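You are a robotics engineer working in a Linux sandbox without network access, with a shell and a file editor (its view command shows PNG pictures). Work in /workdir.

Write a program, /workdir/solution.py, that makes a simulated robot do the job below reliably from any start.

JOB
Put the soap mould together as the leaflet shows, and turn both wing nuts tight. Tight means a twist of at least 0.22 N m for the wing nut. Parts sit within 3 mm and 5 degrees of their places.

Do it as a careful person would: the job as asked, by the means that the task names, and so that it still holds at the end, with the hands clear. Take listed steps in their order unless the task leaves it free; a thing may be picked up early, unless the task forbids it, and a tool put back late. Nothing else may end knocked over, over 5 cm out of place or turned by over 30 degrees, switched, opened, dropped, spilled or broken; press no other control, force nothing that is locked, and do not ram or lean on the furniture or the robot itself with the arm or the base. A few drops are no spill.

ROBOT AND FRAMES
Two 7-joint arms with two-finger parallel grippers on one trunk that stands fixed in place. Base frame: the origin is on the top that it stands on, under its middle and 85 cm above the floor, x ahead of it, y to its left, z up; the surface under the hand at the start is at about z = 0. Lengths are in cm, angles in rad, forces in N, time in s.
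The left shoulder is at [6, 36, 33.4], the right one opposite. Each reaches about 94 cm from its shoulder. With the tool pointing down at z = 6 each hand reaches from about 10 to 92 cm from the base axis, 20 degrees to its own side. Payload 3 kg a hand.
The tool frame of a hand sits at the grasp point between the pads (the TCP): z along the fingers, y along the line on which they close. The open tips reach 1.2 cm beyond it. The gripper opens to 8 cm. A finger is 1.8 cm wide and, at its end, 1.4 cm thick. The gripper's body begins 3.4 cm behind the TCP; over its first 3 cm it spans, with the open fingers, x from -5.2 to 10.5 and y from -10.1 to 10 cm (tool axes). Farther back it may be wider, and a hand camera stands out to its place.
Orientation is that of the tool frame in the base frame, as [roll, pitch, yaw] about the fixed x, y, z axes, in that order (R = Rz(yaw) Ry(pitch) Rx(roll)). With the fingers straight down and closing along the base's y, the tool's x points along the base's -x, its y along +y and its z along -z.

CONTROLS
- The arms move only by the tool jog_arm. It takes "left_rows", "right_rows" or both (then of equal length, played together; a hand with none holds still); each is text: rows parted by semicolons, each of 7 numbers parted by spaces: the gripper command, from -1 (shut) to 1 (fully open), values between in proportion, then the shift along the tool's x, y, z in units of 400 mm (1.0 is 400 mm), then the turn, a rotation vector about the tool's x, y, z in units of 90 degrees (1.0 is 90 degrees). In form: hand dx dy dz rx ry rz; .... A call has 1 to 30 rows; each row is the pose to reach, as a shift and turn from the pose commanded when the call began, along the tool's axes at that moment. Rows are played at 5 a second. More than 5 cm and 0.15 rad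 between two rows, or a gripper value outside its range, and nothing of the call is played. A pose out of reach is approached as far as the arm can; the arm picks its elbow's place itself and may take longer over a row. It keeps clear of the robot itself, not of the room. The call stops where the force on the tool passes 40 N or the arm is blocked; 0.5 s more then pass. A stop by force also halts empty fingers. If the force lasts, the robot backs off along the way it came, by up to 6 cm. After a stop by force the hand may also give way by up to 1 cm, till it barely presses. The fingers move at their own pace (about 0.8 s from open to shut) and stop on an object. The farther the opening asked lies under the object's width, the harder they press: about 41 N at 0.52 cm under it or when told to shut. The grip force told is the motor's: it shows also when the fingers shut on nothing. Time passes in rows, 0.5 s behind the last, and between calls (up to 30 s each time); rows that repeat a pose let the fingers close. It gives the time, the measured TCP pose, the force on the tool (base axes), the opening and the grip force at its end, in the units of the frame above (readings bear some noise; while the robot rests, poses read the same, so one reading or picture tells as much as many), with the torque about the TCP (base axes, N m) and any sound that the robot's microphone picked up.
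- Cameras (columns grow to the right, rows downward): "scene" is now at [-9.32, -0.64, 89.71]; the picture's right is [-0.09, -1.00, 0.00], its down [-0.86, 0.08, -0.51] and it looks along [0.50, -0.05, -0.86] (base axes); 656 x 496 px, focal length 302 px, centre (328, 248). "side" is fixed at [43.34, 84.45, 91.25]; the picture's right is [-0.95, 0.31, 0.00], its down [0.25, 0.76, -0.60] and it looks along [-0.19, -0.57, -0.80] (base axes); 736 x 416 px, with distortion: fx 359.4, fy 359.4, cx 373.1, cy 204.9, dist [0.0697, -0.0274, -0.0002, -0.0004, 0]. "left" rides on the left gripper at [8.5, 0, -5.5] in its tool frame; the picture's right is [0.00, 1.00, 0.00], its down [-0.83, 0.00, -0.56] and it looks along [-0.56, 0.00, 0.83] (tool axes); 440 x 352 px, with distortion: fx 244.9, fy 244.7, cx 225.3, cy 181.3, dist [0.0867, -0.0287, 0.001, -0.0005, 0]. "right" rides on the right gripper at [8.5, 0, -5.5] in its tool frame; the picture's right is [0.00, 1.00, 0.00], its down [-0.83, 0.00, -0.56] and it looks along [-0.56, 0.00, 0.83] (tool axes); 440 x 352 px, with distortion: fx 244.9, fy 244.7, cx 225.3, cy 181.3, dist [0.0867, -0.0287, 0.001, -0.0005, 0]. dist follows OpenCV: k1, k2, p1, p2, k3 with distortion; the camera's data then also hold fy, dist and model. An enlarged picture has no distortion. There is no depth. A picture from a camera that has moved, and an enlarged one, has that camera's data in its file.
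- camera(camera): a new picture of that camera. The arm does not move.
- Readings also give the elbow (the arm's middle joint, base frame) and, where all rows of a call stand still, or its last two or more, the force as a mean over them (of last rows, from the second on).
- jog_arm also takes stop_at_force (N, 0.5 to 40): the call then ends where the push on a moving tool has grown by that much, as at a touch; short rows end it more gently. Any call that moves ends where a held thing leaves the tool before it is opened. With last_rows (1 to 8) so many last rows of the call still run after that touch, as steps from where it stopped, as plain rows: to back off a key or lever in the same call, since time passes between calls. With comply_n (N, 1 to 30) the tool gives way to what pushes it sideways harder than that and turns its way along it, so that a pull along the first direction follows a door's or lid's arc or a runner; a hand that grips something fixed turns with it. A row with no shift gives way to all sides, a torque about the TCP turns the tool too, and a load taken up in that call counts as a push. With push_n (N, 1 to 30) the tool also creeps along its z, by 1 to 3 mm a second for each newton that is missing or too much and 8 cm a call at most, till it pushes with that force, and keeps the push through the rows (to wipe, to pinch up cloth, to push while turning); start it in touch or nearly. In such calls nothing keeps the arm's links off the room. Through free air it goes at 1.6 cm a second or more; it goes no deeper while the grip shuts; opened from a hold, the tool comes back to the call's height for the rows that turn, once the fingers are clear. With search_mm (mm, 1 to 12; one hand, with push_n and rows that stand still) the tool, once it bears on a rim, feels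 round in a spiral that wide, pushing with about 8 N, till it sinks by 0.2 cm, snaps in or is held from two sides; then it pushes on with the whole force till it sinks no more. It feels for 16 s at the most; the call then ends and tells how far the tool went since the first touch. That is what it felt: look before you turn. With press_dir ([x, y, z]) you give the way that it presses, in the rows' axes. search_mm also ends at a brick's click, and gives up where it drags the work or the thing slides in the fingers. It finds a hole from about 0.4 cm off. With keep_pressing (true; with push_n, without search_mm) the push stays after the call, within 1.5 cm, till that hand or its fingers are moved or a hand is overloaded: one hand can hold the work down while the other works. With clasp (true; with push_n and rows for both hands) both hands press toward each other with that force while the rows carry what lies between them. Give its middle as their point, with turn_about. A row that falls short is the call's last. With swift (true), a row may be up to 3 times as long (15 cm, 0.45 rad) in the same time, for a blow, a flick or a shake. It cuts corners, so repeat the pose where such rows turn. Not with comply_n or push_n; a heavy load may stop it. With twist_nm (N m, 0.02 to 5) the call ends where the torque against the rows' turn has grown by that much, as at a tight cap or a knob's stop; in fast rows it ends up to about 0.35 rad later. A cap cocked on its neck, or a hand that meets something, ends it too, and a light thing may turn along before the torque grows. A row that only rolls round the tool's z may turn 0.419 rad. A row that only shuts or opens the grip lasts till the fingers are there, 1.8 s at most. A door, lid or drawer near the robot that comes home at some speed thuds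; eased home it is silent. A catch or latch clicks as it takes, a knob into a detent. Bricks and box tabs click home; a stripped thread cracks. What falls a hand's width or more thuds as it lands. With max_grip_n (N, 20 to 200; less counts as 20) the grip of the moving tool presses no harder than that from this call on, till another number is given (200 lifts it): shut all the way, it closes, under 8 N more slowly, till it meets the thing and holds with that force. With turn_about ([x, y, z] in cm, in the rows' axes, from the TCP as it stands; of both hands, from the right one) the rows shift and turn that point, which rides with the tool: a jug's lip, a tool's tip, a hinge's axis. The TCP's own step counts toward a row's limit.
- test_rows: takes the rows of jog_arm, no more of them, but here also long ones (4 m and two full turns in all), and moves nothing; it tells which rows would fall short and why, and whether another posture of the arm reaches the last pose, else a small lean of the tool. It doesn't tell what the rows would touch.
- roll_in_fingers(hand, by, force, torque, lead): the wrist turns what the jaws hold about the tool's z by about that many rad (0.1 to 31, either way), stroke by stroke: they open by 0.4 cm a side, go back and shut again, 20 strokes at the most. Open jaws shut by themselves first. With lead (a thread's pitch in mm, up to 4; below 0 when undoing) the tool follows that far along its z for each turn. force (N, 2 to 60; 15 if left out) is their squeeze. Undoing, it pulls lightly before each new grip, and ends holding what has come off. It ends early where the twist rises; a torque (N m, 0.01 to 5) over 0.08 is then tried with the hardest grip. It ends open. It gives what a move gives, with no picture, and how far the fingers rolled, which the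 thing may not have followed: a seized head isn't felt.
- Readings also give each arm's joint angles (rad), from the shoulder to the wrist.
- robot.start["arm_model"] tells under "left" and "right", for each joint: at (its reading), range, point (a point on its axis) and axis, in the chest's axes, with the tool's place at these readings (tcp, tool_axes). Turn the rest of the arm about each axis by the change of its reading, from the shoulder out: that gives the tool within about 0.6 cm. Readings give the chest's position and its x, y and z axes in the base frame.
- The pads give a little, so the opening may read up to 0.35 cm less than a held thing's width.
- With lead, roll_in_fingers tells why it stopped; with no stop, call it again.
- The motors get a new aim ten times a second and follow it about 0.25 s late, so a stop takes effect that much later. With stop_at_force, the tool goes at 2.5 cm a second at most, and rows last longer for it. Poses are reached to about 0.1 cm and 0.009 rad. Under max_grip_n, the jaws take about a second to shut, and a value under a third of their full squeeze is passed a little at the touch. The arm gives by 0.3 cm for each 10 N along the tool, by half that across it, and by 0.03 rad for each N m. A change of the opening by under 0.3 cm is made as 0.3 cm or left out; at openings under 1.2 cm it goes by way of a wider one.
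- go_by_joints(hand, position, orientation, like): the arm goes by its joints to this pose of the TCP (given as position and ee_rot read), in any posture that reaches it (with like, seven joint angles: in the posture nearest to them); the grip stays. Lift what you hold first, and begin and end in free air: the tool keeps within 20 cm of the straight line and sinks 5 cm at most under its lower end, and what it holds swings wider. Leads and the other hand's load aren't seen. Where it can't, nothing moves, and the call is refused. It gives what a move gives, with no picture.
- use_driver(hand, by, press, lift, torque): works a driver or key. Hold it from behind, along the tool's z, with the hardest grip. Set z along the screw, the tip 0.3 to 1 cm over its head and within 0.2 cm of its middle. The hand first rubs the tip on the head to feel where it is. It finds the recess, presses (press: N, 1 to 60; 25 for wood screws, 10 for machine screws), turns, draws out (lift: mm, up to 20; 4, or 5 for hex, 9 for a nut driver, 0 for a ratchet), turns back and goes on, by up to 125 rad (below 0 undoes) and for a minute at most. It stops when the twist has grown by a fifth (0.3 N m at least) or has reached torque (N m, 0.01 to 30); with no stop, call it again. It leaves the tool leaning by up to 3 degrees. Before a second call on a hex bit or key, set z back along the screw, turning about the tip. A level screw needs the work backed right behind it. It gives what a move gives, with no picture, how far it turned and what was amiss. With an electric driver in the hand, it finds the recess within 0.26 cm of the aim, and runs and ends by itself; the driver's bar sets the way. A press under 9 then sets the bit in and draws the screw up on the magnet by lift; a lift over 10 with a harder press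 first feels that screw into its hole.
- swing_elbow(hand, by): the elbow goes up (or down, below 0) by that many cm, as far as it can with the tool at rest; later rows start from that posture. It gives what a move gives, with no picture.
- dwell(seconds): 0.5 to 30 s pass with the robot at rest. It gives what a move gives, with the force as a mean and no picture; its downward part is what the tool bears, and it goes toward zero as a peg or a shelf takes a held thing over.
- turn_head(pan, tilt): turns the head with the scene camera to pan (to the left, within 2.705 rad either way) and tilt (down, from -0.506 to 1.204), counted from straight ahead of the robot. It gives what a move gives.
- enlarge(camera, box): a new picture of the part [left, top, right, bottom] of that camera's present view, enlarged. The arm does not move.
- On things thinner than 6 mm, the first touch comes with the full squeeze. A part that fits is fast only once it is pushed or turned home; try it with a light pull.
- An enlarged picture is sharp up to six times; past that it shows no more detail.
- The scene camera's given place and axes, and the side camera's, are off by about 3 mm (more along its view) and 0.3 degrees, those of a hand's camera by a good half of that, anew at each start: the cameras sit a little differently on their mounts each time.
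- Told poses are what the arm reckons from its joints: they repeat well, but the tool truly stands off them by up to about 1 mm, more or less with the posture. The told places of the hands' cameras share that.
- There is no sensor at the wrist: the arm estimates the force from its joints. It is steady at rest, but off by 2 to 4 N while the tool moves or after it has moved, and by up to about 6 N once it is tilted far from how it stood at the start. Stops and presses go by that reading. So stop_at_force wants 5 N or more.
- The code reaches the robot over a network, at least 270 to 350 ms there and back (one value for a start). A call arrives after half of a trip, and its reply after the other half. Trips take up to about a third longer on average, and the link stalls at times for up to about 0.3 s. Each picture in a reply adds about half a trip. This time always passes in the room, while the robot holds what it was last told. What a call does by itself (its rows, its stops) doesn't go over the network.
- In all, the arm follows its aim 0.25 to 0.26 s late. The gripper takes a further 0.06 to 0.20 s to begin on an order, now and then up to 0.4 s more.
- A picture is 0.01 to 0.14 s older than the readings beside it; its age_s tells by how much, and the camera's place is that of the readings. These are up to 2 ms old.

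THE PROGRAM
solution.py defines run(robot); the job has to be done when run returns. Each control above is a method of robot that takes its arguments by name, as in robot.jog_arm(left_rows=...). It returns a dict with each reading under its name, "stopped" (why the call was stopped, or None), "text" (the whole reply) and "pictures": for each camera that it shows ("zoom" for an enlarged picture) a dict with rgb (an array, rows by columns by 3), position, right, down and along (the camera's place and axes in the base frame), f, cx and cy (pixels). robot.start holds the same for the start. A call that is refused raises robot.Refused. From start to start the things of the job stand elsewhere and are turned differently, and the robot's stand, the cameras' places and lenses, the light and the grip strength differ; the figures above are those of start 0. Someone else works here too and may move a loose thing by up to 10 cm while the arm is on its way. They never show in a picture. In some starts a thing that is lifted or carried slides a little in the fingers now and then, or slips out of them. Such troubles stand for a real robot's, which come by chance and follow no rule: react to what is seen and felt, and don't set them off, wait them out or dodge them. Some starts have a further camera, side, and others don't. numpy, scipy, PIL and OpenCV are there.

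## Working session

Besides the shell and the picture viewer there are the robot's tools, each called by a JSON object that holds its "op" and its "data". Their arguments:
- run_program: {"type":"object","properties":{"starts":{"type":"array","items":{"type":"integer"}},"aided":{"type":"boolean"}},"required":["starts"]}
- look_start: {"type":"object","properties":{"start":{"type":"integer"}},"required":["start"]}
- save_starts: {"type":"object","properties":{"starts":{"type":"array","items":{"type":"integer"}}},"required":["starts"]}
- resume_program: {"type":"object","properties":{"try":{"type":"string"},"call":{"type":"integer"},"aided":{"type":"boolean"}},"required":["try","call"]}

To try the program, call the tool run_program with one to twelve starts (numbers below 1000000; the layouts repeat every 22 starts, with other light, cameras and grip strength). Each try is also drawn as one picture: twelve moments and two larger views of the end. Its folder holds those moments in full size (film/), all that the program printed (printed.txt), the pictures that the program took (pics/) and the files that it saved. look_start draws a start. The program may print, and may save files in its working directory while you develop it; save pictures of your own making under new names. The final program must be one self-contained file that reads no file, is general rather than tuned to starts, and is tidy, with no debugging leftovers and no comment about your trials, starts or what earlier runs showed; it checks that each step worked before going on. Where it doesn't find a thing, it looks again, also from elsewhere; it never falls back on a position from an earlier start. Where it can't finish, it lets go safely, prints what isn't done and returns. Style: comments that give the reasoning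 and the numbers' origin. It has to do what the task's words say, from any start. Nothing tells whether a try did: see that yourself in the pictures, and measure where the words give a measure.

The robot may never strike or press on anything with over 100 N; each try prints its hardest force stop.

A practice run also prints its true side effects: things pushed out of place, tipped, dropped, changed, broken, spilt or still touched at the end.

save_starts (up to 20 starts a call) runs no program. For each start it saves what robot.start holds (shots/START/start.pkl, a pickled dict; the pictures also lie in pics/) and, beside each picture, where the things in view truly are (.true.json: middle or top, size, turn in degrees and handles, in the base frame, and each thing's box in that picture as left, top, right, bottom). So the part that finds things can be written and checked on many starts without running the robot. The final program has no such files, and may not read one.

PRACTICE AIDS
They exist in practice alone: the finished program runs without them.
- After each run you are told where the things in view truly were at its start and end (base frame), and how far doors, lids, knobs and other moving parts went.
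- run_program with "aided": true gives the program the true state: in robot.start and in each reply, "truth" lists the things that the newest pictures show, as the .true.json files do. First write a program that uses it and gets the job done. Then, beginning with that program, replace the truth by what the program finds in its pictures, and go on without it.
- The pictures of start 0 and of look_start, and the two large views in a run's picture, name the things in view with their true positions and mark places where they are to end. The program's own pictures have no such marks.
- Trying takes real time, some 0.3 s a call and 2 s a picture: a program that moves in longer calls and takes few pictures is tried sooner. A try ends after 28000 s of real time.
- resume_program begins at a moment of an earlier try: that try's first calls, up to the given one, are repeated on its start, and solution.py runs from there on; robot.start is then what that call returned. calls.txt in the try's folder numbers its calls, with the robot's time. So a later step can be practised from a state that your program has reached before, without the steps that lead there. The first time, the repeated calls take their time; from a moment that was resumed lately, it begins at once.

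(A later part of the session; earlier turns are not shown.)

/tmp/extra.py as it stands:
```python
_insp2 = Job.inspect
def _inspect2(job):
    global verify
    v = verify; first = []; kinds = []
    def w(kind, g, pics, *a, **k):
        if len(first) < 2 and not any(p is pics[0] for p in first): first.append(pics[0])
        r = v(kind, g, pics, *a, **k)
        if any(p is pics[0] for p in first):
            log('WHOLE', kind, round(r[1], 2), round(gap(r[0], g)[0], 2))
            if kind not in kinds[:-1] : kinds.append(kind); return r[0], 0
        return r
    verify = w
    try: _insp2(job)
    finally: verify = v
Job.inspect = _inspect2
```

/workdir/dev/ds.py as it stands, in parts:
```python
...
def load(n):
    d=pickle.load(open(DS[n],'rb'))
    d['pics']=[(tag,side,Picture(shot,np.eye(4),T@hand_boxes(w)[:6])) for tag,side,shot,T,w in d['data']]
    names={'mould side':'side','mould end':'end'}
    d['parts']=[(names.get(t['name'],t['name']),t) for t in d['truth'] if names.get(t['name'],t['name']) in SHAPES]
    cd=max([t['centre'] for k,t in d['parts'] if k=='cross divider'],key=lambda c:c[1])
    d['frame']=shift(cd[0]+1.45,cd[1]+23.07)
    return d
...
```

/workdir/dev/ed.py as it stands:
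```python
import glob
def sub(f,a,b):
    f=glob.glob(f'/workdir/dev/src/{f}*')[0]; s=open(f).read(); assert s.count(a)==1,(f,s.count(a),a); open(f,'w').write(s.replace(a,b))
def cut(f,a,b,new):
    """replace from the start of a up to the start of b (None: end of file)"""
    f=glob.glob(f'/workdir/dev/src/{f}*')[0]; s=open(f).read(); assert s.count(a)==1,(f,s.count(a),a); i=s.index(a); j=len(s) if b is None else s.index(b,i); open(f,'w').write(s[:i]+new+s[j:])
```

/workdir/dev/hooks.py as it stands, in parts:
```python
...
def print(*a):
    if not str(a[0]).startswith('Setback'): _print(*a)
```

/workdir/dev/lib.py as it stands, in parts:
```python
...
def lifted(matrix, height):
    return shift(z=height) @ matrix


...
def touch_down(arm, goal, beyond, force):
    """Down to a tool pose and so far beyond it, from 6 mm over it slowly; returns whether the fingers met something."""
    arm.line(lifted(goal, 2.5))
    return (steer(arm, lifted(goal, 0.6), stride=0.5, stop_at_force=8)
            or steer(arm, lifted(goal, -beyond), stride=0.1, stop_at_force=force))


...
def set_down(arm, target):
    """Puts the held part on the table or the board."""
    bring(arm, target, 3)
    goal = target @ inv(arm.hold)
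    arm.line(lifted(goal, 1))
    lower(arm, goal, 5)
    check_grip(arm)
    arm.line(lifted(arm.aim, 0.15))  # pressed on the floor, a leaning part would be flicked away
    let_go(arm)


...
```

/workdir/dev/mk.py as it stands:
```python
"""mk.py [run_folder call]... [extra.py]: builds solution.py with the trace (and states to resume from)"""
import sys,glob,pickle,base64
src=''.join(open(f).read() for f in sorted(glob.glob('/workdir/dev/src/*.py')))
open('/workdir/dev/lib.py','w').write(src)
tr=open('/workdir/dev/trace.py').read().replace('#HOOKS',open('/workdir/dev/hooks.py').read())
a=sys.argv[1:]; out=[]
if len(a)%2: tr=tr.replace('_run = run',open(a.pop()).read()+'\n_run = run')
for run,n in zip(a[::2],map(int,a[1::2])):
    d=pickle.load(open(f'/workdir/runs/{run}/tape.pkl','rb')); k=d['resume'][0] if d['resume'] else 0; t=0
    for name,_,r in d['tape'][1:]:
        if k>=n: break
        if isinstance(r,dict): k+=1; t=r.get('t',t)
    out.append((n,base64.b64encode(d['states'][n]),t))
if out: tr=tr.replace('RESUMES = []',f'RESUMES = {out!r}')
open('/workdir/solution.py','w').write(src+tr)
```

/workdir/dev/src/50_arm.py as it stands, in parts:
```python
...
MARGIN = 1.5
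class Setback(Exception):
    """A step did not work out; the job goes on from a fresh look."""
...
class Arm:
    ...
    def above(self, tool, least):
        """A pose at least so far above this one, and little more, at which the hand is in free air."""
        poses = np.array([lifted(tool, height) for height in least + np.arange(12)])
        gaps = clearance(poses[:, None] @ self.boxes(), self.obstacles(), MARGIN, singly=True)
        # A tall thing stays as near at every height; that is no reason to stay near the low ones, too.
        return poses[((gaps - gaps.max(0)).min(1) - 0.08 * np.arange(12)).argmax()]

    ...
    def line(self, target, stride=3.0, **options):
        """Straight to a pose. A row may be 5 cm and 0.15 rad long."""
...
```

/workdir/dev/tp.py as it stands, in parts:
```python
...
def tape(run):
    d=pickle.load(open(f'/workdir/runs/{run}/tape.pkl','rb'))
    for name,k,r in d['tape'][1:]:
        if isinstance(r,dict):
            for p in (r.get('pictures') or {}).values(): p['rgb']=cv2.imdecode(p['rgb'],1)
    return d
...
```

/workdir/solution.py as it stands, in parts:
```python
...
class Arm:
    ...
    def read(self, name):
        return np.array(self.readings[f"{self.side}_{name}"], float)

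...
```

```bash
cd /workdir && cat > /tmp/edit.py <<'E'
from ed import *
sub('70','''    """Down to a tool pose and so far beyond it, from 6 mm over it slowly; returns whether the fingers met something."""
    arm.line(lifted(goal, 2.5))
''','''    """Down to a tool pose and so far beyond it, the last 6 mm slowly; returns whether the fingers met something."""
    if arm.line(lifted(goal, 2.5), stride=0.5, stop_at_force=8):
        raise Setback(f"the {arm.side} hand is held up on its way down")
''')
sub('70','''    arm.line(lifted(goal, 1))
''','''    arm.line(lifted(goal, 1), stride=0.5)
''')
E
PYTHONPATH=dev python /tmp/edit.py && python dev/mk.py && awk 'length>120{print FILENAME": "FNR": "length}' dev/src/*.py; sed -n '/def route/,/def stop_at/p' dev/src/50_arm.py
```

```text
    def route(self, target, joints, refused=()):
        """Stops on a clear way to a posture, or None. Between stops the joints turn evenly.

        `refused` lists the legs, as pairs of postures, that the robot would not go.
        """
        boxes, obstacles = self.boxes(), self.obstacles()
        Stop = collections.namedtuple("Stop", "tool joints")

        def gaps(path):
            hands = self.chain.forward(path)[0][:, None] @ boxes
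            return np.c_[clearance(hands, obstacles, MARGIN + 1, singly=True), self.forearm_gaps(path)]

        def sweep(tools, others):
            """About how far the hand's rim, 10 cm out, goes from each of some poses to the others."""
            return np.linalg.norm((tools - others) * (7, 7, 7, 1), axis=(-2, -1))

        ends = np.array([self.joints, joints])
        end_tools, end_gaps, verdicts = self.chain.forward(ends)[0], gaps(ends), {}

        def keeps_off(path):
            """Only a thing that is within the margin at an end may be so on the way, and only near that end."""
            away = sweep(self.chain.forward(path)[0][:, None], end_tools)
            return (gaps(path) > np.minimum(MARGIN, (end_gaps - 0.3 + 0.1 * away[..., None]).min(1))).all()

        def clear(a, b):
            key = np.r_[a.joints, b.joints].tobytes()
            if key not in verdicts:
                path = np.linspace(a.joints, b.joints, 13)
                tools = self.chain.forward(path)[0]
                places, steps = tools[:, :3, 3], 12 * sweep(tools[1:], tools[:-1]).max() / MARGIN
                # The robot itself refuses a way that sinks by 5 cm or strays by 20.
                verdicts[key] = (
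                    min(places[0, 2], places[-1, 2]) - places[:, 2].min() < 4
                    and np.linalg.norm(places - np.linspace(places[0], places[-1], 13), axis=1).max() < 18
                    and all(np.abs(np.subtract(leg, (a.joints, b.joints))).max() > 0.15 for leg in refused)
                    and keeps_off(path) and (steps < 12 or keeps_off(np.linspace(a.joints, b.joints, int(steps) + 2))))
            return verdicts[key]

        def stop_at(position, like):
```

{"op": "run_program", "data": {"starts": [146,150,151,152,153,154,155,156]}}

```text
start 146: the program ran to its end; ended at 1062 s after 531 calls; force stops 0; side effects: none; picture: runs/044_start146/film.png
truly, at the start (base frame, cm): mould side middle [33.3, 23.8, 3.7], turned 0.0 degrees; mould side middle [33.3, 16.0, 3.7], turned 0.0 degrees; long divider middle [33.3, 19.9, 3.7], turned 0.0 degrees; mould end middle [35.3, -18.7, 3.4], turned 0.0 degrees; mould end middle [35.3, -22.0, 3.4], turned 0.0 degrees; cross divider middle [35.3, -24.9, 3.4], turned 0.0 degrees; cross divider middle [35.3, -27.6, 3.4], turned 0.0 degrees; cross divider middle [35.3, -30.3, 3.4], turned 0.0 degrees; clamp block middle [23.1, 8.2, 3.6], turned -90.0 degrees; clamp block middle [23.1, 0.2, 3.6], turned -90.0 degrees; wing nut middle [18.7, -18.7, 0.8], turned -68.0 degrees; wing nut middle [24.1, -22.8, 1.7], turned -124.0 degrees; stain spray trigger middle [50.3, 15.3, 18.3], turned to -0.0 degrees (shut 0.0, open 18.0); shutter crank middle [70.1, -28.0, 38.4], turned to 0.0 degrees (shut 0.0, open 360.0); sprayer pump handle middle [63.0, 2.0, 24.1], slid to 0.0 (shut 0.0, open 9.0); stain spray middle [53.5, 15.8, 11.8], turned -170.0 degrees
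truly, at the end (base frame, cm): mould side middle [30.9, -1.9, 4.6], turned 89.0 degrees; mould side middle [42.5, -2.0, 4.6], turned -91.0 degrees; long divider middle [36.7, -1.9, 4.6], turned -90.0 degrees; mould end middle [36.7, 6.9, 4.9], turned 179.0 degrees; mould end middle [36.5, -10.7, 4.9], turned -1.0 degrees; cross divider middle [36.6, -1.9, 4.9], turned -1.0 degrees; cross divider middle [36.7, 2.3, 4.9], turned -1.0 degrees; cross divider middle [36.6, -6.2, 4.9], turned 179.0 degrees; clamp block middle [36.8, 8.8, 5.4], turned 90.0 degrees; clamp block middle [36.5, -12.7, 5.4], turned -91.0 degrees; wing nut middle [36.6, -13.2, 9.1], turned -81.0 degrees; wing nut middle [36.8, 9.6, 9.1], turned 0.0 degrees; water pitcher middle [28.6, 74.0, 8.5], turned -125.0 degrees; hand-crank washer lid middle [52.8, 100.0, 24.0], turned to -0.0 degrees (shut 0.0, open 100.0); detergent pump middle [64.0, 73.0, 22.9], slid to -0.0 (shut 0.0, open 1.3); softener pump middle [64.0, 59.0, 22.9], slid to -0.0 (shut 0.0, open 1.3)
truly, parts that move: stain spray trigger turns from 0 (shut) to 18 (open) degrees: -0 at the start, -0 to -0 on the way, -0 at the end; shutter crank turns from 0 (shut) to 360 (open) degrees: 0 at the start, 0 to 0 on the way, 0 at the end; sprayer pump handle slides from 0 (shut) to 90 (open) mm: 0 at the start, 0 to 0 on the way, 0 at the end; grater drum turns from 0 (shut) to 360 (open) degrees: 0 at the start, 0 to 0 on the way, 0 at the end; sprayer trigger button slides from 0 (shut) to 4 (open) mm: -0 at the start, -0 to -0 on the way, -0 at the end; soap flaker crank turns from 0 (shut) to 360 (open) degrees: 0 at the start, 0 to 0 on the way, 0 at the end; flake drawer slides from 0 (shut) to 80 (open) mm: 0 at the start,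 0 to 0 on the way, 0 at the end; hand-crank washer lid turns from 0 (shut) to 100 (open) degrees: -0 at the start, -0 to -0 on the way, -0 at the end
The mould is together and both wing nuts are tight.
calls 531 t 1061.9 cpu 93 MB 299

start 150: the program ran to its end; ended at 884 s after 480 calls; force stops 0; side effects: none; picture: runs/044_start150/film.png
truly, at the start (base frame, cm): mould side middle [33.3, 28.8, 3.7], turned 0.0 degrees; mould side middle [33.3, 21.0, 3.7], turned 0.0 degrees; long divider middle [33.3, 24.9, 3.7], turned 0.0 degrees; mould end middle [35.3, -13.7, 3.4], turned 0.0 degrees; mould end middle [17.2, -19.5, 0.6], turned -87.0 degrees; cross divider middle [35.3, -19.9, 3.4], turned 0.0 degrees; cross divider middle [35.3, -22.6, 3.4], turned 0.0 degrees; cross divider middle [35.3, -25.3, 3.4], turned 0.0 degrees; clamp block middle [23.1, 13.2, 3.6], turned -90.0 degrees; clamp block middle [24.8, -19.1, 3.6], turned -101.0 degrees; wing nut middle [23.1, -3.0, 2.0], turned -90.0 degrees; wing nut middle [23.1, -10.2, 2.0], turned -90.0 degrees; sprayer pump handle middle [63.0, 7.0, 24.1], slid to 0.0 (shut 0.0, open 9.0); grater drum middle [38.0, -38.0, 13.5], turned to 0.0 degrees (shut 0.0, open 360.0); sprayer trigger button middle [63.0, 1.2, 21.0], slid to -0.0 (shut 0.0, open 0.4); sprayer vent button middle [66.4, 7.0, 19.0], slid to -0.0 (shut 0.0, open 0.4)
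truly, at the end (base frame, cm): mould side middle [31.0, 3.2, 4.6], turned 90.0 degrees; mould side middle [42.6, 3.1, 4.6], turned -90.0 degrees; long divider middle [36.8, 3.2, 4.6], turned -90.0 degrees; mould end middle [36.9, 12.0, 4.9], turned -1.0 degrees; mould end middle [36.8, -5.6, 4.9], turned 0.0 degrees; cross divider middle [36.8, 3.2, 4.9], turned 0.0 degrees; cross divider middle [36.8, 7.4, 4.9], turned -1.0 degrees; cross divider middle [36.8, -1.1, 4.9], turned 179.0 degrees; clamp block middle [36.8, 13.9, 5.4], turned 89.0 degrees; clamp block middle [36.6, -7.6, 5.4], turned -90.0 degrees; wing nut middle [36.6, -8.2, 9.1], turned -112.0 degrees; wing nut middle [36.8, 14.6, 9.1], turned -107.0 degrees; water pitcher middle [28.6, 79.0, 8.5], turned -125.0 degrees; detergent pump middle [64.0, 78.0, 22.9], slid to -0.0 (shut 0.0, open 1.3); softener pump middle [64.0, 64.0, 22.9], slid to -0.0 (shut 0.0, open 1.3); hand-crank washer lid middle [52.8, 105.0, 24.0], turned to -0.0 degrees (shut 0.0, open 100.0)
truly, parts that move: sprayer pump handle slides from 0 (shut) to 90 (open) mm: 0 at the start, 0 to 0 on the way, 0 at the end; grater drum turns from 0 (shut) to 360 (open) degrees: 0 at the start, 0 to 0 on the way, 0 at the end; sprayer trigger button slides from 0 (shut) to 4 (open) mm: -0 at the start, -0 to -0 on the way, -0 at the end; sprayer vent button slides from 0 (shut) to 4 (open) mm: -0 at the start, -0 to -0 on the way, -0 at the end; stain spray trigger turns from 0 (shut) to 18 (open) degrees: -0 at the start, -0 to -0 on the way, -0 at the end; soap flaker crank turns from 0 (shut) to 360 (open) degrees: 0 at the start, 0 to 0 on the way, 0 at the end; flake drawer slides from 0 (shut) to 80 (open) mm: 0 at the start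, 0 to 0 on the way, 0 at the end; softener pump slides from 0 (shut) to 13 (open) mm: -0 at the start, -0 to -0 on the way, -0 at the end
The mould is together and both wing nuts are tight.
calls 480 t 883.9 cpu 40 MB 299

start 151: the program ran to its end; ended at 1039 s after 531 calls; force stops 0; side effects: none; picture: runs/044_start151/film.png
truly, at the start (base frame, cm): mould side middle [33.3, 23.8, 3.7], turned 0.0 degrees; mould side middle [33.3, 16.0, 3.7], turned 0.0 degrees; long divider middle [33.3, 19.9, 3.7], turned 0.0 degrees; mould end middle [35.3, -18.7, 3.4], turned 0.0 degrees; mould end middle [35.3, -22.0, 3.4], turned 0.0 degrees; cross divider middle [35.3, -24.9, 3.4], turned 0.0 degrees; cross divider middle [35.3, -27.6, 3.4], turned 0.0 degrees; cross divider middle [35.3, -30.3, 3.4], turned 0.0 degrees; clamp block middle [23.1, 8.2, 3.6], turned -90.0 degrees; clamp block middle [23.1, 0.2, 3.6], turned -90.0 degrees; wing nut middle [19.9, -26.4, 1.7], turned -69.0 degrees; wing nut middle [20.9, -17.9, 1.7], turned 158.0 degrees; stain spray trigger middle [50.3, 15.3, 18.3], turned to -0.0 degrees (shut 0.0, open 18.0); sprayer pump handle middle [63.0, 2.0, 24.1], slid to 0.0 (shut 0.0, open 9.0); grater drum middle [38.0, -43.0, 13.5], turned to 0.0 degrees (shut 0.0, open 360.0); sprayer trigger button middle [63.0, -3.8, 21.0], slid to -0.0 (shut 0.0, open 0.4)
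truly, at the end (base frame, cm): mould side middle [30.9, -1.9, 4.6], turned 89.0 degrees; mould side middle [42.5, -2.0, 4.6], turned -91.0 degrees; long divider middle [36.7, -1.9, 4.6], turned -91.0 degrees; mould end middle [36.8, 6.9, 4.9], turned 180.0 degrees; mould end middle [36.5, -10.8, 4.9], turned -1.0 degrees; cross divider middle [36.7, -1.9, 4.9], turned -1.0 degrees; cross divider middle [36.7, 2.3, 4.9], turned -1.0 degrees; cross divider middle [36.6, -6.2, 4.9], turned 179.0 degrees; clamp block middle [36.9, 8.8, 5.4], turned 89.0 degrees; clamp block middle [36.7, -12.7, 5.4], turned -91.0 degrees; wing nut middle [36.6, -13.3, 9.1], turned -119.0 degrees; wing nut middle [36.8, 9.5, 9.1], turned -83.0 degrees; water pitcher middle [28.6, 74.0, 8.5], turned -125.0 degrees; hand-crank washer lid middle [52.8, 100.0, 24.0], turned to -0.0 degrees (shut 0.0, open 100.0); detergent pump middle [64.0, 73.0, 22.9], slid to -0.0 (shut 0.0, open 1.3); softener pump middle [64.0, 59.0, 22.9], slid to -0.0 (shut 0.0, open 1.3)
truly, parts that move: stain spray trigger turns from 0 (shut) to 18 (open) degrees: -0 at the start, -0 to -0 on the way, -0 at the end; sprayer pump handle slides from 0 (shut) to 90 (open) mm: 0 at the start, 0 to 0 on the way, 0 at the end; grater drum turns from 0 (shut) to 360 (open) degrees: 0 at the start, 0 to 0 on the way, 0 at the end; sprayer trigger button slides from 0 (shut) to 4 (open) mm: -0 at the start, -0 to -0 on the way, -0 at the end; soap flaker crank turns from 0 (shut) to 360 (open) degrees: 0 at the start, 0 to 0 on the way, 0 at the end; softener pump slides from 0 (shut) to 13 (open) mm: -0 at the start, -0 to -0 on the way, -0 at the end; detergent pump slides from 0 (shut) to 13 (open) mm: -0 at the start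, -0 to -0 on the way, -0 at the end; flake drawer slides from 0 (shut) to 80 (open) mm: 0 at the start, 0 to 0 on the way, 0 at the end
The mould is together and both wing nuts are tight.
calls 529 t 1038.3 cpu 89 MB 298

start 152: the program ran to its end; ended at 1049 s after 527 calls; force stops 0; side effects: none; picture: runs/044_start152/film.png
truly, at the start (base frame, cm): mould side middle [28.3, 33.8, 3.7], turned 0.0 degrees; mould side middle [28.3, 26.0, 3.7], turned 0.0 degrees; long divider middle [28.3, 29.9, 3.7], turned 0.0 degrees; mould end middle [30.3, -8.7, 3.4], turned 0.0 degrees; mould end middle [19.5, -18.9, 3.1], turned -82.0 degrees; cross divider middle [30.3, -14.9, 3.4], turned 0.0 degrees; cross divider middle [30.3, -17.6, 3.4], turned 0.0 degrees; cross divider middle [30.3, -20.3, 3.4], turned 0.0 degrees; clamp block middle [18.1, 18.2, 3.6], turned -90.0 degrees; clamp block middle [18.1, 10.2, 3.6], turned -90.0 degrees; wing nut middle [14.0, -16.4, 1.0], turned -156.0 degrees; wing nut middle [18.1, -5.2, 2.0], turned -90.0 degrees; shutter crank middle [65.1, -18.0, 38.4], turned to 0.0 degrees (shut 0.0, open 360.0); stain spray trigger middle [45.3, 25.3, 18.3], turned to -0.0 degrees (shut 0.0, open 18.0); sprayer trigger button middle [58.0, 6.2, 21.0], slid to -0.0 (shut 0.0, open 0.4); battery charger plug middle [70.7, -14.0, 14.0], turned -90.0 degrees
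truly, at the end (base frame, cm): mould side middle [25.9, 8.1, 4.6], turned 90.0 degrees; mould side middle [37.5, 8.0, 4.6], turned -90.0 degrees; long divider middle [31.7, 8.1, 4.6], turned -90.0 degrees; mould end middle [31.7, 16.9, 4.9], turned 0.0 degrees; mould end middle [31.6, -0.8, 4.9], turned 180.0 degrees; cross divider middle [31.6, 8.0, 4.9], turned 180.0 degrees; cross divider middle [31.7, 12.3, 4.9], turned 180.0 degrees; cross divider middle [31.6, 3.9, 4.9], turned 180.0 degrees; clamp block middle [31.7, 18.8, 5.4], turned 90.0 degrees; clamp block middle [31.6, -2.7, 5.4], turned -90.0 degrees; wing nut middle [31.7, -3.3, 9.1], turned -102.0 degrees; wing nut middle [31.8, 19.5, 9.1], turned 9.0 degrees; softener pump middle [59.0, 69.0, 22.9], slid to -0.0 (shut 0.0, open 1.3); detergent pump middle [59.0, 83.0, 22.9], slid to -0.0 (shut 0.0, open 1.3); water pitcher middle [23.6, 84.0, 8.5], turned -125.0 degrees; soap mould leaflet middle [42.4, 57.8, 13.3], turned -90.0 degrees
truly, parts that move: shutter crank turns from 0 (shut) to 360 (open) degrees: 0 at the start, 0 to 0 on the way, 0 at the end; stain spray trigger turns from 0 (shut) to 18 (open) degrees: -0 at the start, -0 to -0 on the way, -0 at the end; sprayer trigger button slides from 0 (shut) to 4 (open) mm: -0 at the start, -0 to -0 on the way, -0 at the end; sprayer pump handle slides from 0 (shut) to 90 (open) mm: 0 at the start, 0 to 0 on the way, 0 at the end; soap flaker crank turns from 0 (shut) to 360 (open) degrees: 0 at the start, 0 to 0 on the way, 0 at the end; grater drum turns from 0 (shut) to 360 (open) degrees: 0 at the start, 0 to 0 on the way, 0 at the end; flake drawer slides from 0 (shut) to 80 (open) mm: 0 at the start, 0 to 0 on the way, 0 at the end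; softener pump slides from 0 (shut) to 13 (open) mm: -0 at the start, -0 to -0 on the way, -0 at the end
The mould is together and both wing nuts are tight.
calls 527 t 1048.7 cpu 68 MB 297

start 153: the program ran to its end; ended at 1129 s after 580 calls; force stops 0; side effects: none; picture: runs/044_start153/film.png
truly, at the start (base frame, cm): mould side middle [28.3, 23.8, 3.7], turned 0.0 degrees; mould side middle [28.3, 16.0, 3.7], turned 0.0 degrees; long divider middle [28.3, 19.9, 3.7], turned 0.0 degrees; mould end middle [30.3, -18.7, 3.4], turned 0.0 degrees; mould end middle [30.3, -22.0, 3.4], turned 0.0 degrees; cross divider middle [30.3, -24.9, 3.4], turned 0.0 degrees; cross divider middle [30.3, -27.6, 3.4], turned 0.0 degrees; cross divider middle [30.3, -30.3, 3.4], turned 0.0 degrees; clamp block middle [18.1, 8.2, 3.6], turned -90.0 degrees; clamp block middle [16.0, -24.1, 3.6], turned 142.0 degrees; wing nut middle [16.6, -9.1, 1.7], turned -27.0 degrees; wing nut middle [18.9, -18.1, 1.7], turned -168.0 degrees; sprayer pump handle middle [58.0, 2.0, 24.1], slid to 0.0 (shut 0.0, open 9.0); sprayer trigger button middle [58.0, -3.8, 21.0], slid to -0.0 (shut 0.0, open 0.4); grater drum middle [33.0, -43.0, 13.5], turned to 0.0 degrees (shut 0.0, open 360.0); stain spray trigger middle [45.3, 15.3, 18.3], turned to -0.0 degrees (shut 0.0, open 18.0)
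truly, at the end (base frame, cm): mould side middle [25.9, -1.8, 4.6], turned -90.0 degrees; mould side middle [37.5, -1.8, 4.6], turned -90.0 degrees; long divider middle [31.7, -1.8, 4.6], turned -90.0 degrees; mould end middle [31.8, 7.0, 4.9], turned 180.0 degrees; mould end middle [31.7, -10.7, 4.9], turned 0.0 degrees; cross divider middle [31.7, -1.8, 4.9], turned -1.0 degrees; cross divider middle [31.8, 2.4, 4.9], turned 0.0 degrees; cross divider middle [31.6, -6.0, 4.9], turned 179.0 degrees; clamp block middle [31.8, 8.9, 5.4], turned 90.0 degrees; clamp block middle [31.6, -12.6, 5.4], turned -91.0 degrees; wing nut middle [31.6, -13.1, 9.1], turned -41.0 degrees; wing nut middle [31.7, 9.7, 9.1], turned -72.0 degrees; detergent pump middle [59.0, 73.0, 22.9], slid to -0.0 (shut 0.0, open 1.3); hand-crank washer lid middle [47.8, 100.0, 24.0], turned to -0.0 degrees (shut 0.0, open 100.0); water pitcher middle [23.6, 74.0, 8.5], turned -125.0 degrees; softener pump middle [59.0, 59.0, 22.9], slid to -0.0 (shut 0.0, open 1.3)
truly, parts that move: sprayer pump handle slides from 0 (shut) to 90 (open) mm: 0 at the start, 0 to 0 on the way, 0 at the end; sprayer trigger button slides from 0 (shut) to 4 (open) mm: -0 at the start, -0 to -0 on the way, -0 at the end; grater drum turns from 0 (shut) to 360 (open) degrees: 0 at the start, 0 to 0 on the way, 0 at the end; stain spray trigger turns from 0 (shut) to 18 (open) degrees: -0 at the start, -0 to -0 on the way, -0 at the end; soap flaker crank turns from 0 (shut) to 360 (open) degrees: 0 at the start, 0 to 0 on the way, 0 at the end; softener pump slides from 0 (shut) to 13 (open) mm: -0 at the start, -0 to -0 on the way, -0 at the end; detergent pump slides from 0 (shut) to 13 (open) mm: -0 at the start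, -0 to -0 on the way, -0 at the end; hand-crank washer lid turns from 0 (shut) to 100 (open) degrees: -0 at the start, -0 to -0 on the way, -0 at the end
The mould is together and both wing nuts are tight.
calls 580 t 1128.7 cpu 103 MB 299

start 154: the program ran to its end; ended at 1171 s after 582 calls; force stops 0; side effects: none; picture: runs/044_start154/film.png
truly, at the start (base frame, cm): mould side middle [28.3, 28.8, 3.7], turned 0.0 degrees; mould side middle [28.3, 21.0, 3.7], turned 0.0 degrees; long divider middle [28.3, 24.9, 3.7], turned 0.0 degrees; mould end middle [30.3, -13.7, 3.4], turned 0.0 degrees; mould end middle [30.3, -17.0, 3.4], turned 0.0 degrees; cross divider middle [30.3, -19.9, 3.4], turned 0.0 degrees; cross divider middle [30.3, -22.6, 3.4], turned 0.0 degrees; cross divider middle [30.3, -25.3, 3.4], turned 0.0 degrees; clamp block middle [18.1, 13.2, 3.6], turned -90.0 degrees; clamp block middle [18.1, 5.2, 3.6], turned -90.0 degrees; wing nut middle [15.4, -6.0, 1.7], turned 129.0 degrees; wing nut middle [17.0, -14.3, 1.7], turned -103.0 degrees; sprayer pump handle middle [58.0, 7.0, 24.1], slid to 0.0 (shut 0.0, open 9.0); shutter crank middle [65.1, -23.0, 38.4], turned to 0.0 degrees (shut 0.0, open 360.0); stain spray trigger middle [45.3, 20.3, 18.3], turned to -0.0 degrees (shut 0.0, open 18.0); sprayer trigger button middle [58.0, 1.2, 21.0], slid to -0.0 (shut 0.0, open 0.4)
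truly, at the end (base frame, cm): mould side middle [26.0, 3.2, 4.6], turned 90.0 degrees; mould side middle [37.6, 3.1, 4.6], turned -90.0 degrees; long divider middle [31.7, 3.2, 4.6], turned -90.0 degrees; mould end middle [31.9, 12.0, 4.9], turned 180.0 degrees; mould end middle [31.8, -5.7, 4.9], turned 0.0 degrees; cross divider middle [31.8, 3.1, 4.9], turned 180.0 degrees; cross divider middle [31.8, 7.4, 4.9], turned 180.0 degrees; cross divider middle [31.8, -1.1, 4.9], turned 180.0 degrees; clamp block middle [31.8, 14.0, 5.4], turned 90.0 degrees; clamp block middle [31.7, -7.6, 5.4], turned -91.0 degrees; wing nut middle [31.6, -8.2, 9.1], turned -20.0 degrees; wing nut middle [31.8, 14.6, 9.1], turned 96.0 degrees; detergent pump middle [59.0, 78.0, 22.9], slid to -0.0 (shut 0.0, open 1.3); softener pump middle [59.0, 64.0, 22.9], slid to -0.0 (shut 0.0, open 1.3); water pitcher middle [23.6, 79.0, 8.5], turned -125.0 degrees; hand-crank washer lid middle [47.8, 105.0, 24.0], turned to -0.0 degrees (shut 0.0, open 100.0)
truly, parts that move: sprayer pump handle slides from 0 (shut) to 90 (open) mm: 0 at the start, 0 to 0 on the way, 0 at the end; shutter crank turns from 0 (shut) to 360 (open) degrees: 0 at the start, 0 to 0 on the way, 0 at the end; stain spray trigger turns from 0 (shut) to 18 (open) degrees: -0 at the start, -0 to -0 on the way, -0 at the end; sprayer trigger button slides from 0 (shut) to 4 (open) mm: -0 at the start, -0 to -0 on the way, -0 at the end; grater drum turns from 0 (shut) to 360 (open) degrees: 0 at the start, 0 to 0 on the way, 0 at the end; soap flaker crank turns from 0 (shut) to 360 (open) degrees: 0 at the start, 0 to 0 on the way, 0 at the end; flake drawer slides from 0 (shut) to 80 (open) mm: 0 at the start, 0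 to 0 on the way, 0 at the end; softener pump slides from 0 (shut) to 13 (open) mm: -0 at the start, -0 to -0 on the way, -0 at the end
The mould is together and both wing nuts are tight.
calls 581 t 1170.3 cpu 101 MB 297

start 155: the program ran to its end; ended at 1141 s after 579 calls; force stops 0; side effects: none; picture: runs/044_start155/film.png
truly, at the start (base frame, cm): mould side middle [33.3, 23.8, 3.7], turned 0.0 degrees; mould side middle [33.3, 16.0, 3.7], turned 0.0 degrees; long divider middle [33.3, 19.9, 3.7], turned 0.0 degrees; mould end middle [25.0, -30.9, 3.1], turned -88.0 degrees; mould end middle [35.3, -22.0, 3.4], turned 0.0 degrees; cross divider middle [35.3, -24.9, 3.4], turned 0.0 degrees; cross divider middle [35.3, -27.6, 3.4], turned 0.0 degrees; cross divider middle [35.3, -30.3, 3.4], turned 0.0 degrees; clamp block middle [23.1, 8.2, 3.6], turned -90.0 degrees; clamp block middle [23.6, -9.2, 3.6], turned -35.0 degrees; wing nut middle [42.8, -17.9, 1.7], turned -23.0 degrees; wing nut middle [24.8, -16.6, 1.7], turned 2.0 degrees; sprayer pump handle middle [63.0, 2.0, 24.1], slid to 0.0 (shut 0.0, open 9.0); stain spray trigger middle [50.3, 15.3, 18.3], turned to -0.0 degrees (shut 0.0, open 18.0); sprayer vent button middle [66.4, 2.0, 19.0], slid to -0.0 (shut 0.0, open 0.4); sprayer trigger button middle [63.0, -3.8, 21.0], slid to -0.0 (shut 0.0, open 0.4)
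truly, at the end (base frame, cm): mould side middle [30.8, -1.9, 4.6], turned 90.0 degrees; mould side middle [42.4, -2.0, 4.6], turned -90.0 degrees; long divider middle [36.6, -1.9, 4.6], turned 90.0 degrees; mould end middle [36.6, -10.7, 4.9], turned 0.0 degrees; mould end middle [36.7, 6.9, 4.9], turned 180.0 degrees; cross divider middle [36.6, -1.9, 4.9], turned 0.0 degrees; cross divider middle [36.7, 2.3, 4.9], turned 0.0 degrees; cross divider middle [36.6, -6.2, 4.9], turned 180.0 degrees; clamp block middle [36.6, -12.7, 5.4], turned -90.0 degrees; clamp block middle [36.8, 8.9, 5.4], turned 89.0 degrees; wing nut middle [36.6, -13.3, 9.1], turned -141.0 degrees; wing nut middle [36.7, 9.5, 9.1], turned -110.0 degrees; water pitcher middle [28.6, 74.0, 8.5], turned -125.0 degrees; hand-crank washer lid middle [52.8, 100.0, 24.0], turned to -0.0 degrees (shut 0.0, open 100.0); detergent pump middle [64.0, 73.0, 22.9], slid to -0.0 (shut 0.0, open 1.3); softener pump middle [64.0, 59.0, 22.9], slid to -0.0 (shut 0.0, open 1.3)
truly, parts that move: sprayer pump handle slides from 0 (shut) to 90 (open) mm: 0 at the start, 0 to 0 on the way, 0 at the end; stain spray trigger turns from 0 (shut) to 18 (open) degrees: -0 at the start, -0 to -0 on the way, -0 at the end; sprayer vent button slides from 0 (shut) to 4 (open) mm: -0 at the start, -0 to -0 on the way, -0 at the end; sprayer trigger button slides from 0 (shut) to 4 (open) mm: -0 at the start, -0 to -0 on the way, -0 at the end; soap flaker crank turns from 0 (shut) to 360 (open) degrees: 0 at the start, 0 to 0 on the way, 0 at the end; flake drawer slides from 0 (shut) to 80 (open) mm: 0 at the start, 0 to 0 on the way, 0 at the end; hand-crank washer lid turns from 0 (shut) to 100 (open) degrees: -0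 at the start, -0 to -0 on the way, -0 at the end; detergent pump slides from 0 (shut) to 13 (open) mm: -0 at the start, -0 to -0 on the way, -0 at the end
The mould is together and both wing nuts are tight.
calls 578 t 1141.0 cpu 120 MB 300

start 156: the program ran to its end; ended at 1338 s after 679 calls; force stops 0; side effects: none; picture: runs/044_start156/film.png
truly, at the start (base frame, cm): mould side middle [33.3, 33.8, 3.7], turned 0.0 degrees; mould side middle [33.3, 26.0, 3.7], turned 0.0 degrees; long divider middle [33.3, 29.9, 3.7], turned 0.0 degrees; mould end middle [35.3, -8.7, 3.4], turned 0.0 degrees; mould end middle [35.3, -12.0, 3.4], turned 0.0 degrees; cross divider middle [35.3, -14.9, 3.4], turned 0.0 degrees; cross divider middle [35.3, -17.6, 3.4], turned 0.0 degrees; cross divider middle [35.3, -20.3, 3.4], turned 0.0 degrees; clamp block middle [23.1, 18.2, 3.6], turned -90.0 degrees; clamp block middle [23.8, -21.3, 3.6], turned 39.0 degrees; wing nut middle [24.7, -3.9, 1.7], turned -162.0 degrees; wing nut middle [20.8, -14.3, 1.7], turned -50.0 degrees; stain spray trigger middle [50.3, 25.3, 18.3], turned to -0.0 degrees (shut 0.0, open 18.0); sprayer pump handle middle [63.0, 12.0, 24.1], slid to 0.0 (shut 0.0, open 9.0); stain spray middle [53.5, 25.8, 11.8], turned -170.0 degrees; sprayer trigger button middle [63.0, 6.2, 21.0], slid to -0.0 (shut 0.0, open 0.4)
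truly, at the end (base frame, cm): mould side middle [30.9, 8.3, 4.6], turned 89.0 degrees; mould side middle [42.5, 8.2, 4.6], turned -91.0 degrees; long divider middle [36.7, 8.2, 4.6], turned -90.0 degrees; mould end middle [36.8, 17.1, 4.9], turned -1.0 degrees; mould end middle [36.6, -0.6, 4.9], turned 0.0 degrees; cross divider middle [36.7, 8.2, 4.9], turned -1.0 degrees; cross divider middle [36.8, 12.4, 4.9], turned 180.0 degrees; cross divider middle [36.7, 4.0, 4.9], turned 179.0 degrees; clamp block middle [36.8, 18.9, 5.4], turned 90.0 degrees; clamp block middle [36.6, -2.5, 5.4], turned -91.0 degrees; wing nut middle [36.6, -3.2, 9.1], turned 176.0 degrees; wing nut middle [36.8, 19.6, 9.1], turned 45.0 degrees; water pitcher middle [28.6, 84.0, 8.5], turned -125.0 degrees; softener pump middle [64.0, 69.0, 22.9], slid to -0.0 (shut 0.0, open 1.3); soap mould leaflet middle [47.4, 57.8, 13.3], turned -90.0 degrees; scrubbing brush middle [27.0, 67.0, 1.9], turned -70.0 degrees
truly, parts that move: stain spray trigger turns from 0 (shut) to 18 (open) degrees: -0 at the start, -0 to -0 on the way, -0 at the end; sprayer pump handle slides from 0 (shut) to 90 (open) mm: 0 at the start, 0 to 0 on the way, 0 at the end; sprayer trigger button slides from 0 (shut) to 4 (open) mm: -0 at the start, -0 to -0 on the way, -0 at the end; grater drum turns from 0 (shut) to 360 (open) degrees: 0 at the start, 0 to 0 on the way, 0 at the end; soap flaker crank turns from 0 (shut) to 360 (open) degrees: 0 at the start, 0 to 0 on the way, 0 at the end; flake drawer slides from 0 (shut) to 80 (open) mm: 0 at the start, 0 to 0 on the way, 0 at the end; softener pump slides from 0 (shut) to 13 (open) mm: -0 at the start, -0 to -0 on the way, -0 at the end; detergent pump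 slides from 0 (shut) to 13 (open) mm: -0 at the start, -0 to -0 on the way, -0 at the end
The mould is together and both wing nuts are tight.
calls 679 t 1337.8 cpu 152 MB 295
```

```bash
cd /workdir; for s in 146 150 151 152 153 154 155 156; do echo == $s; P="SETBACK|drag [lr]|limit at|REFUSED|route -> NONE|hand_over|put_back" W=150 dev/lg 044_start$s; grep INSPECT runs/044_start$s/log.txt | cut -c1-260; done
```

```text
== 146
 529 1055.0 INSPECT side 0.71/0.02 side 0.80/0.05 long  0.80/0.01 long  0.78/0.02 side 0.73/0.12 side 0.73/0.07 end 0.56/0.06 end 0.70/0.05 end 0.67/0.07 end 0.70/0.08 cross 0.81/0.08 cross 0.90/0.03 cross 0.85/0.04 cross 0.82/0.04 cross 0.80/0.04 cross 0.83/0
== 150
 130 225.3 hand_over left end c4.4 at[-7.55 1.55 2.2 ] w4.40 tilt 0->-12 from [-17.24 -22.58 0.7 ] r[ 90.2 -0.2 -87.2] to [ 4.43 -2.69 33.79] r[ 49.2 
 478  877.1 INSPECT side 0.73/0.04 side 0.68/0.03 long  0.83/0.05 long  0.83/0.01 side 0.73/0.08 side 0.79/0.06 end 0.75/0.15 end 0.62/0.06 cross 0.81/0.05 cross 0.91/0.05 cross 0.80/0.02 cross 0.84/0.02 cross 0.83/0.07 cross 0.85/0.06 end 0.65/0.07 end 0.72/0
== 151
 282 537.1 REFUSED go_by_joints it found no way there; nothing moved
 283 538.9 REFUSED go_by_joints it found no way there; nothing moved
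 527 1031.7 INSPECT side 0.65/0.07 side 0.76/0.03 long  0.78/0.04 long  0.79/0.02 side 0.70/0.09 side 0.67/0.03 end 0.44/0.04 end 0.66/0.06 end 0.59/0.05 end 0.62/0.04 cross 0.78/0.05 cross 0.88/0.03 cross 0.76/0.01 cross 0.78/0.02 cross 0.75/0.06 cross 0.81/0
== 152
 525 1042.0 INSPECT side 0.68/0.08 side 0.75/0.03 long  0.90/0.04 long  0.79/0.01 side 0.68/0.10 side 0.72/0.07 end 0.71/0.06 end 0.55/0.07 cross 0.80/0.05 cross 0.83/0.04 cross 0.89/0.23 cross 0.83/0.03 cross 0.83/0.03 cross 0.74/0.05 end 0.66/0.07 end 0.71/0
== 153
 577 1121.2 INSPECT side 0.71/0.05 side 0.73/0.07 long  0.80/0.04 long  0.84/0.05 side 0.71/0.06 side 0.73/0.04 end 0.46/0.04 end 0.72/0.13 end 0.64/0.02 end 0.63/0.01 cross 0.83/0.04 cross 0.80/0.06 cross 0.78/0.03 cross 0.78/0.04 cross 0.81/0.05 cross 0.82/0
== 154
 313 612.3 REFUSED go_by_joints it found no way there; nothing moved
 579 1163.8 INSPECT side 0.70/0.03 side 0.69/0.08 long  0.81/0.04 long  0.81/0.06 side 0.72/0.05 side 0.70/0.07 end 0.55/0.06 end 0.70/0.19 end 0.62/0.05 end 0.59/0.05 cross 0.89/0.06 cross 0.81/0.06 cross 0.80/0.06 cross 0.75/0.04 cross 0.82/0.03 cross 0.81/0
== 155
 93 170.8 recover SETBACK the long divider is no longer where it was
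 392 742.0 drag left nut c-4.7 at[-0.41 1.44 0.6 ] w2.00 tilt 0->0 from [ 6.64 -15.46 1.76] r[ 90. 16. -23.5] to [ 6.66 -21.46 1.76] r[ 90. 16. -23.5]
 403 773.8 recover SETBACK the nut got away from under the fingers
 408 781.4 drag left nut c-5.2 at[0.41 1.44 0.6 ] w2.00 tilt 0->0 from [ 6.06 -16.6 1.76] r[ 90. -16. 6.9] to [ 6.08 -22.6 1.76] r[ 90. -16. 6.9]
 422 818.6 drag left nut c-3.9 at[0.41 1.44 0.6 ] w2.00 tilt 0->0 from [ 5.26 -22.21 1.76] r[ 90. -16. 30.1] to [ 6.76 -24.8 1.76] r[ 90. -16. 30.1]
 466 920.2 REFUSED go_by_joints it found no way there; nothing moved
 576 1134.1 INSPECT side 0.74/0.10 side 0.72/0.02 side 0.74/0.06 side 0.75/0.04 end 0.65/0.04 end 0.48/0.05 cross 0.88/0.05 cross 0.81/0.02 cross 0.82/0.02 cross 0.86/0.03 cross 0.83/0.07 cross 0.81/0.07 end 0.69/0.08 end 0.73/0.01 clamp 0.63/0.01 clamp 0.71/0
== 156
 118 227.8 recover SETBACK no hand gets at the side
 411 788.8 recover SETBACK the left arm was stopped on its way: stopped (left hand): the held thing left the tool; the commanded pose is now the measu
 678 1333.5 INSPECT side 0.63/0.03 side 0.71/0.09 long  0.82/0.05 long  0.79/0.03 end 0.50/0.02 end 0.70/0.05 end 0.44/0.05 end 0.65/0.09 cross 0.81/0.04 cross 0.80/0.04 cross 0.83/0.04 cross 0.89/0.05 cross 0.79/0.03 cross 0.82/0.04 clamp 0.66/0.08 clamp 0.46
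```

```bash
cd /workdir && python - <<'E'
import pickle,glob
for f in sorted(glob.glob('/workdir/runs/04[34]_start*/tape.pkl')):
    d=pickle.load(open(f,'rb')); out=[]
    for i,(name,k,r) in enumerate(d['tape']):
        if isinstance(r,dict) and 'twist_nm' in k and 'torque' in str(r.get('stopped')):
            s='left' if 'left_rows' in k else 'right'; n=k[s+'_rows'].count(';')+1
            out.append(f"{'slow' if n>15 else 'fast'}:{r[s+'_torque'][2]:.2f}")
    print(f.split('/')[-2],' '.join(out))
E
```

```text
043_start142 fast:0.06 slow:0.68 fast:0.00 slow:0.60
043_start143 fast:-0.17 slow:0.46 fast:0.06 slow:0.62
043_start144 fast:-0.07 slow:0.58 fast:-0.05 slow:0.33
043_start145 fast:0.44 slow:0.57 fast:0.13 slow:0.56
043_start146 fast:0.60 slow:0.60 fast:0.13 slow:0.83
043_start147 fast:0.00 slow:0.52 fast:0.00 slow:0.59
043_start148 fast:-0.13 slow:0.33 fast:0.02 slow:0.61
043_start149 fast:-0.09 slow:0.45 fast:0.09 slow:0.48
044_start146 fast:-0.04 slow:0.38 fast:0.30 slow:0.51
044_start150 fast:0.13 slow:0.68 fast:0.05 slow:0.57
044_start151 fast:-0.06 slow:0.43 fast:-0.19 slow:0.26
044_start152 fast:-0.08 slow:0.51 fast:0.23 slow:0.60
044_start153 fast:-0.06 slow:0.48 fast:0.55 slow:0.70
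044_start154 fast:-0.10 slow:0.45 fast:-0.05 slow:0.40
044_start155 fast:-0.15 slow:0.45 fast:0.07 slow:0.47
044_start156 fast:0.16 slow:0.70 fast:0.08 slow:0.77
```

```bash
cd /workdir && cat dev/build.sh && dev/build.sh && wc solution.py && python -c "import ast;ast.parse(open('solution.py').read())" && awk 'length>120' solution.py | wc -l && grep -n -i -E "trace|debug|trial|start [0-9]|run [0-9]|pickle|open\(|TODO|XXX" solution.py | head -30
```

```text
#!/bin/bash
# build.sh [extra file appended]
cd /workdir; cat dev/src/*.py > dev/lib.py; cat dev/lib.py $@ > solution.py
  2209  14714 114616 solution.py
0
```

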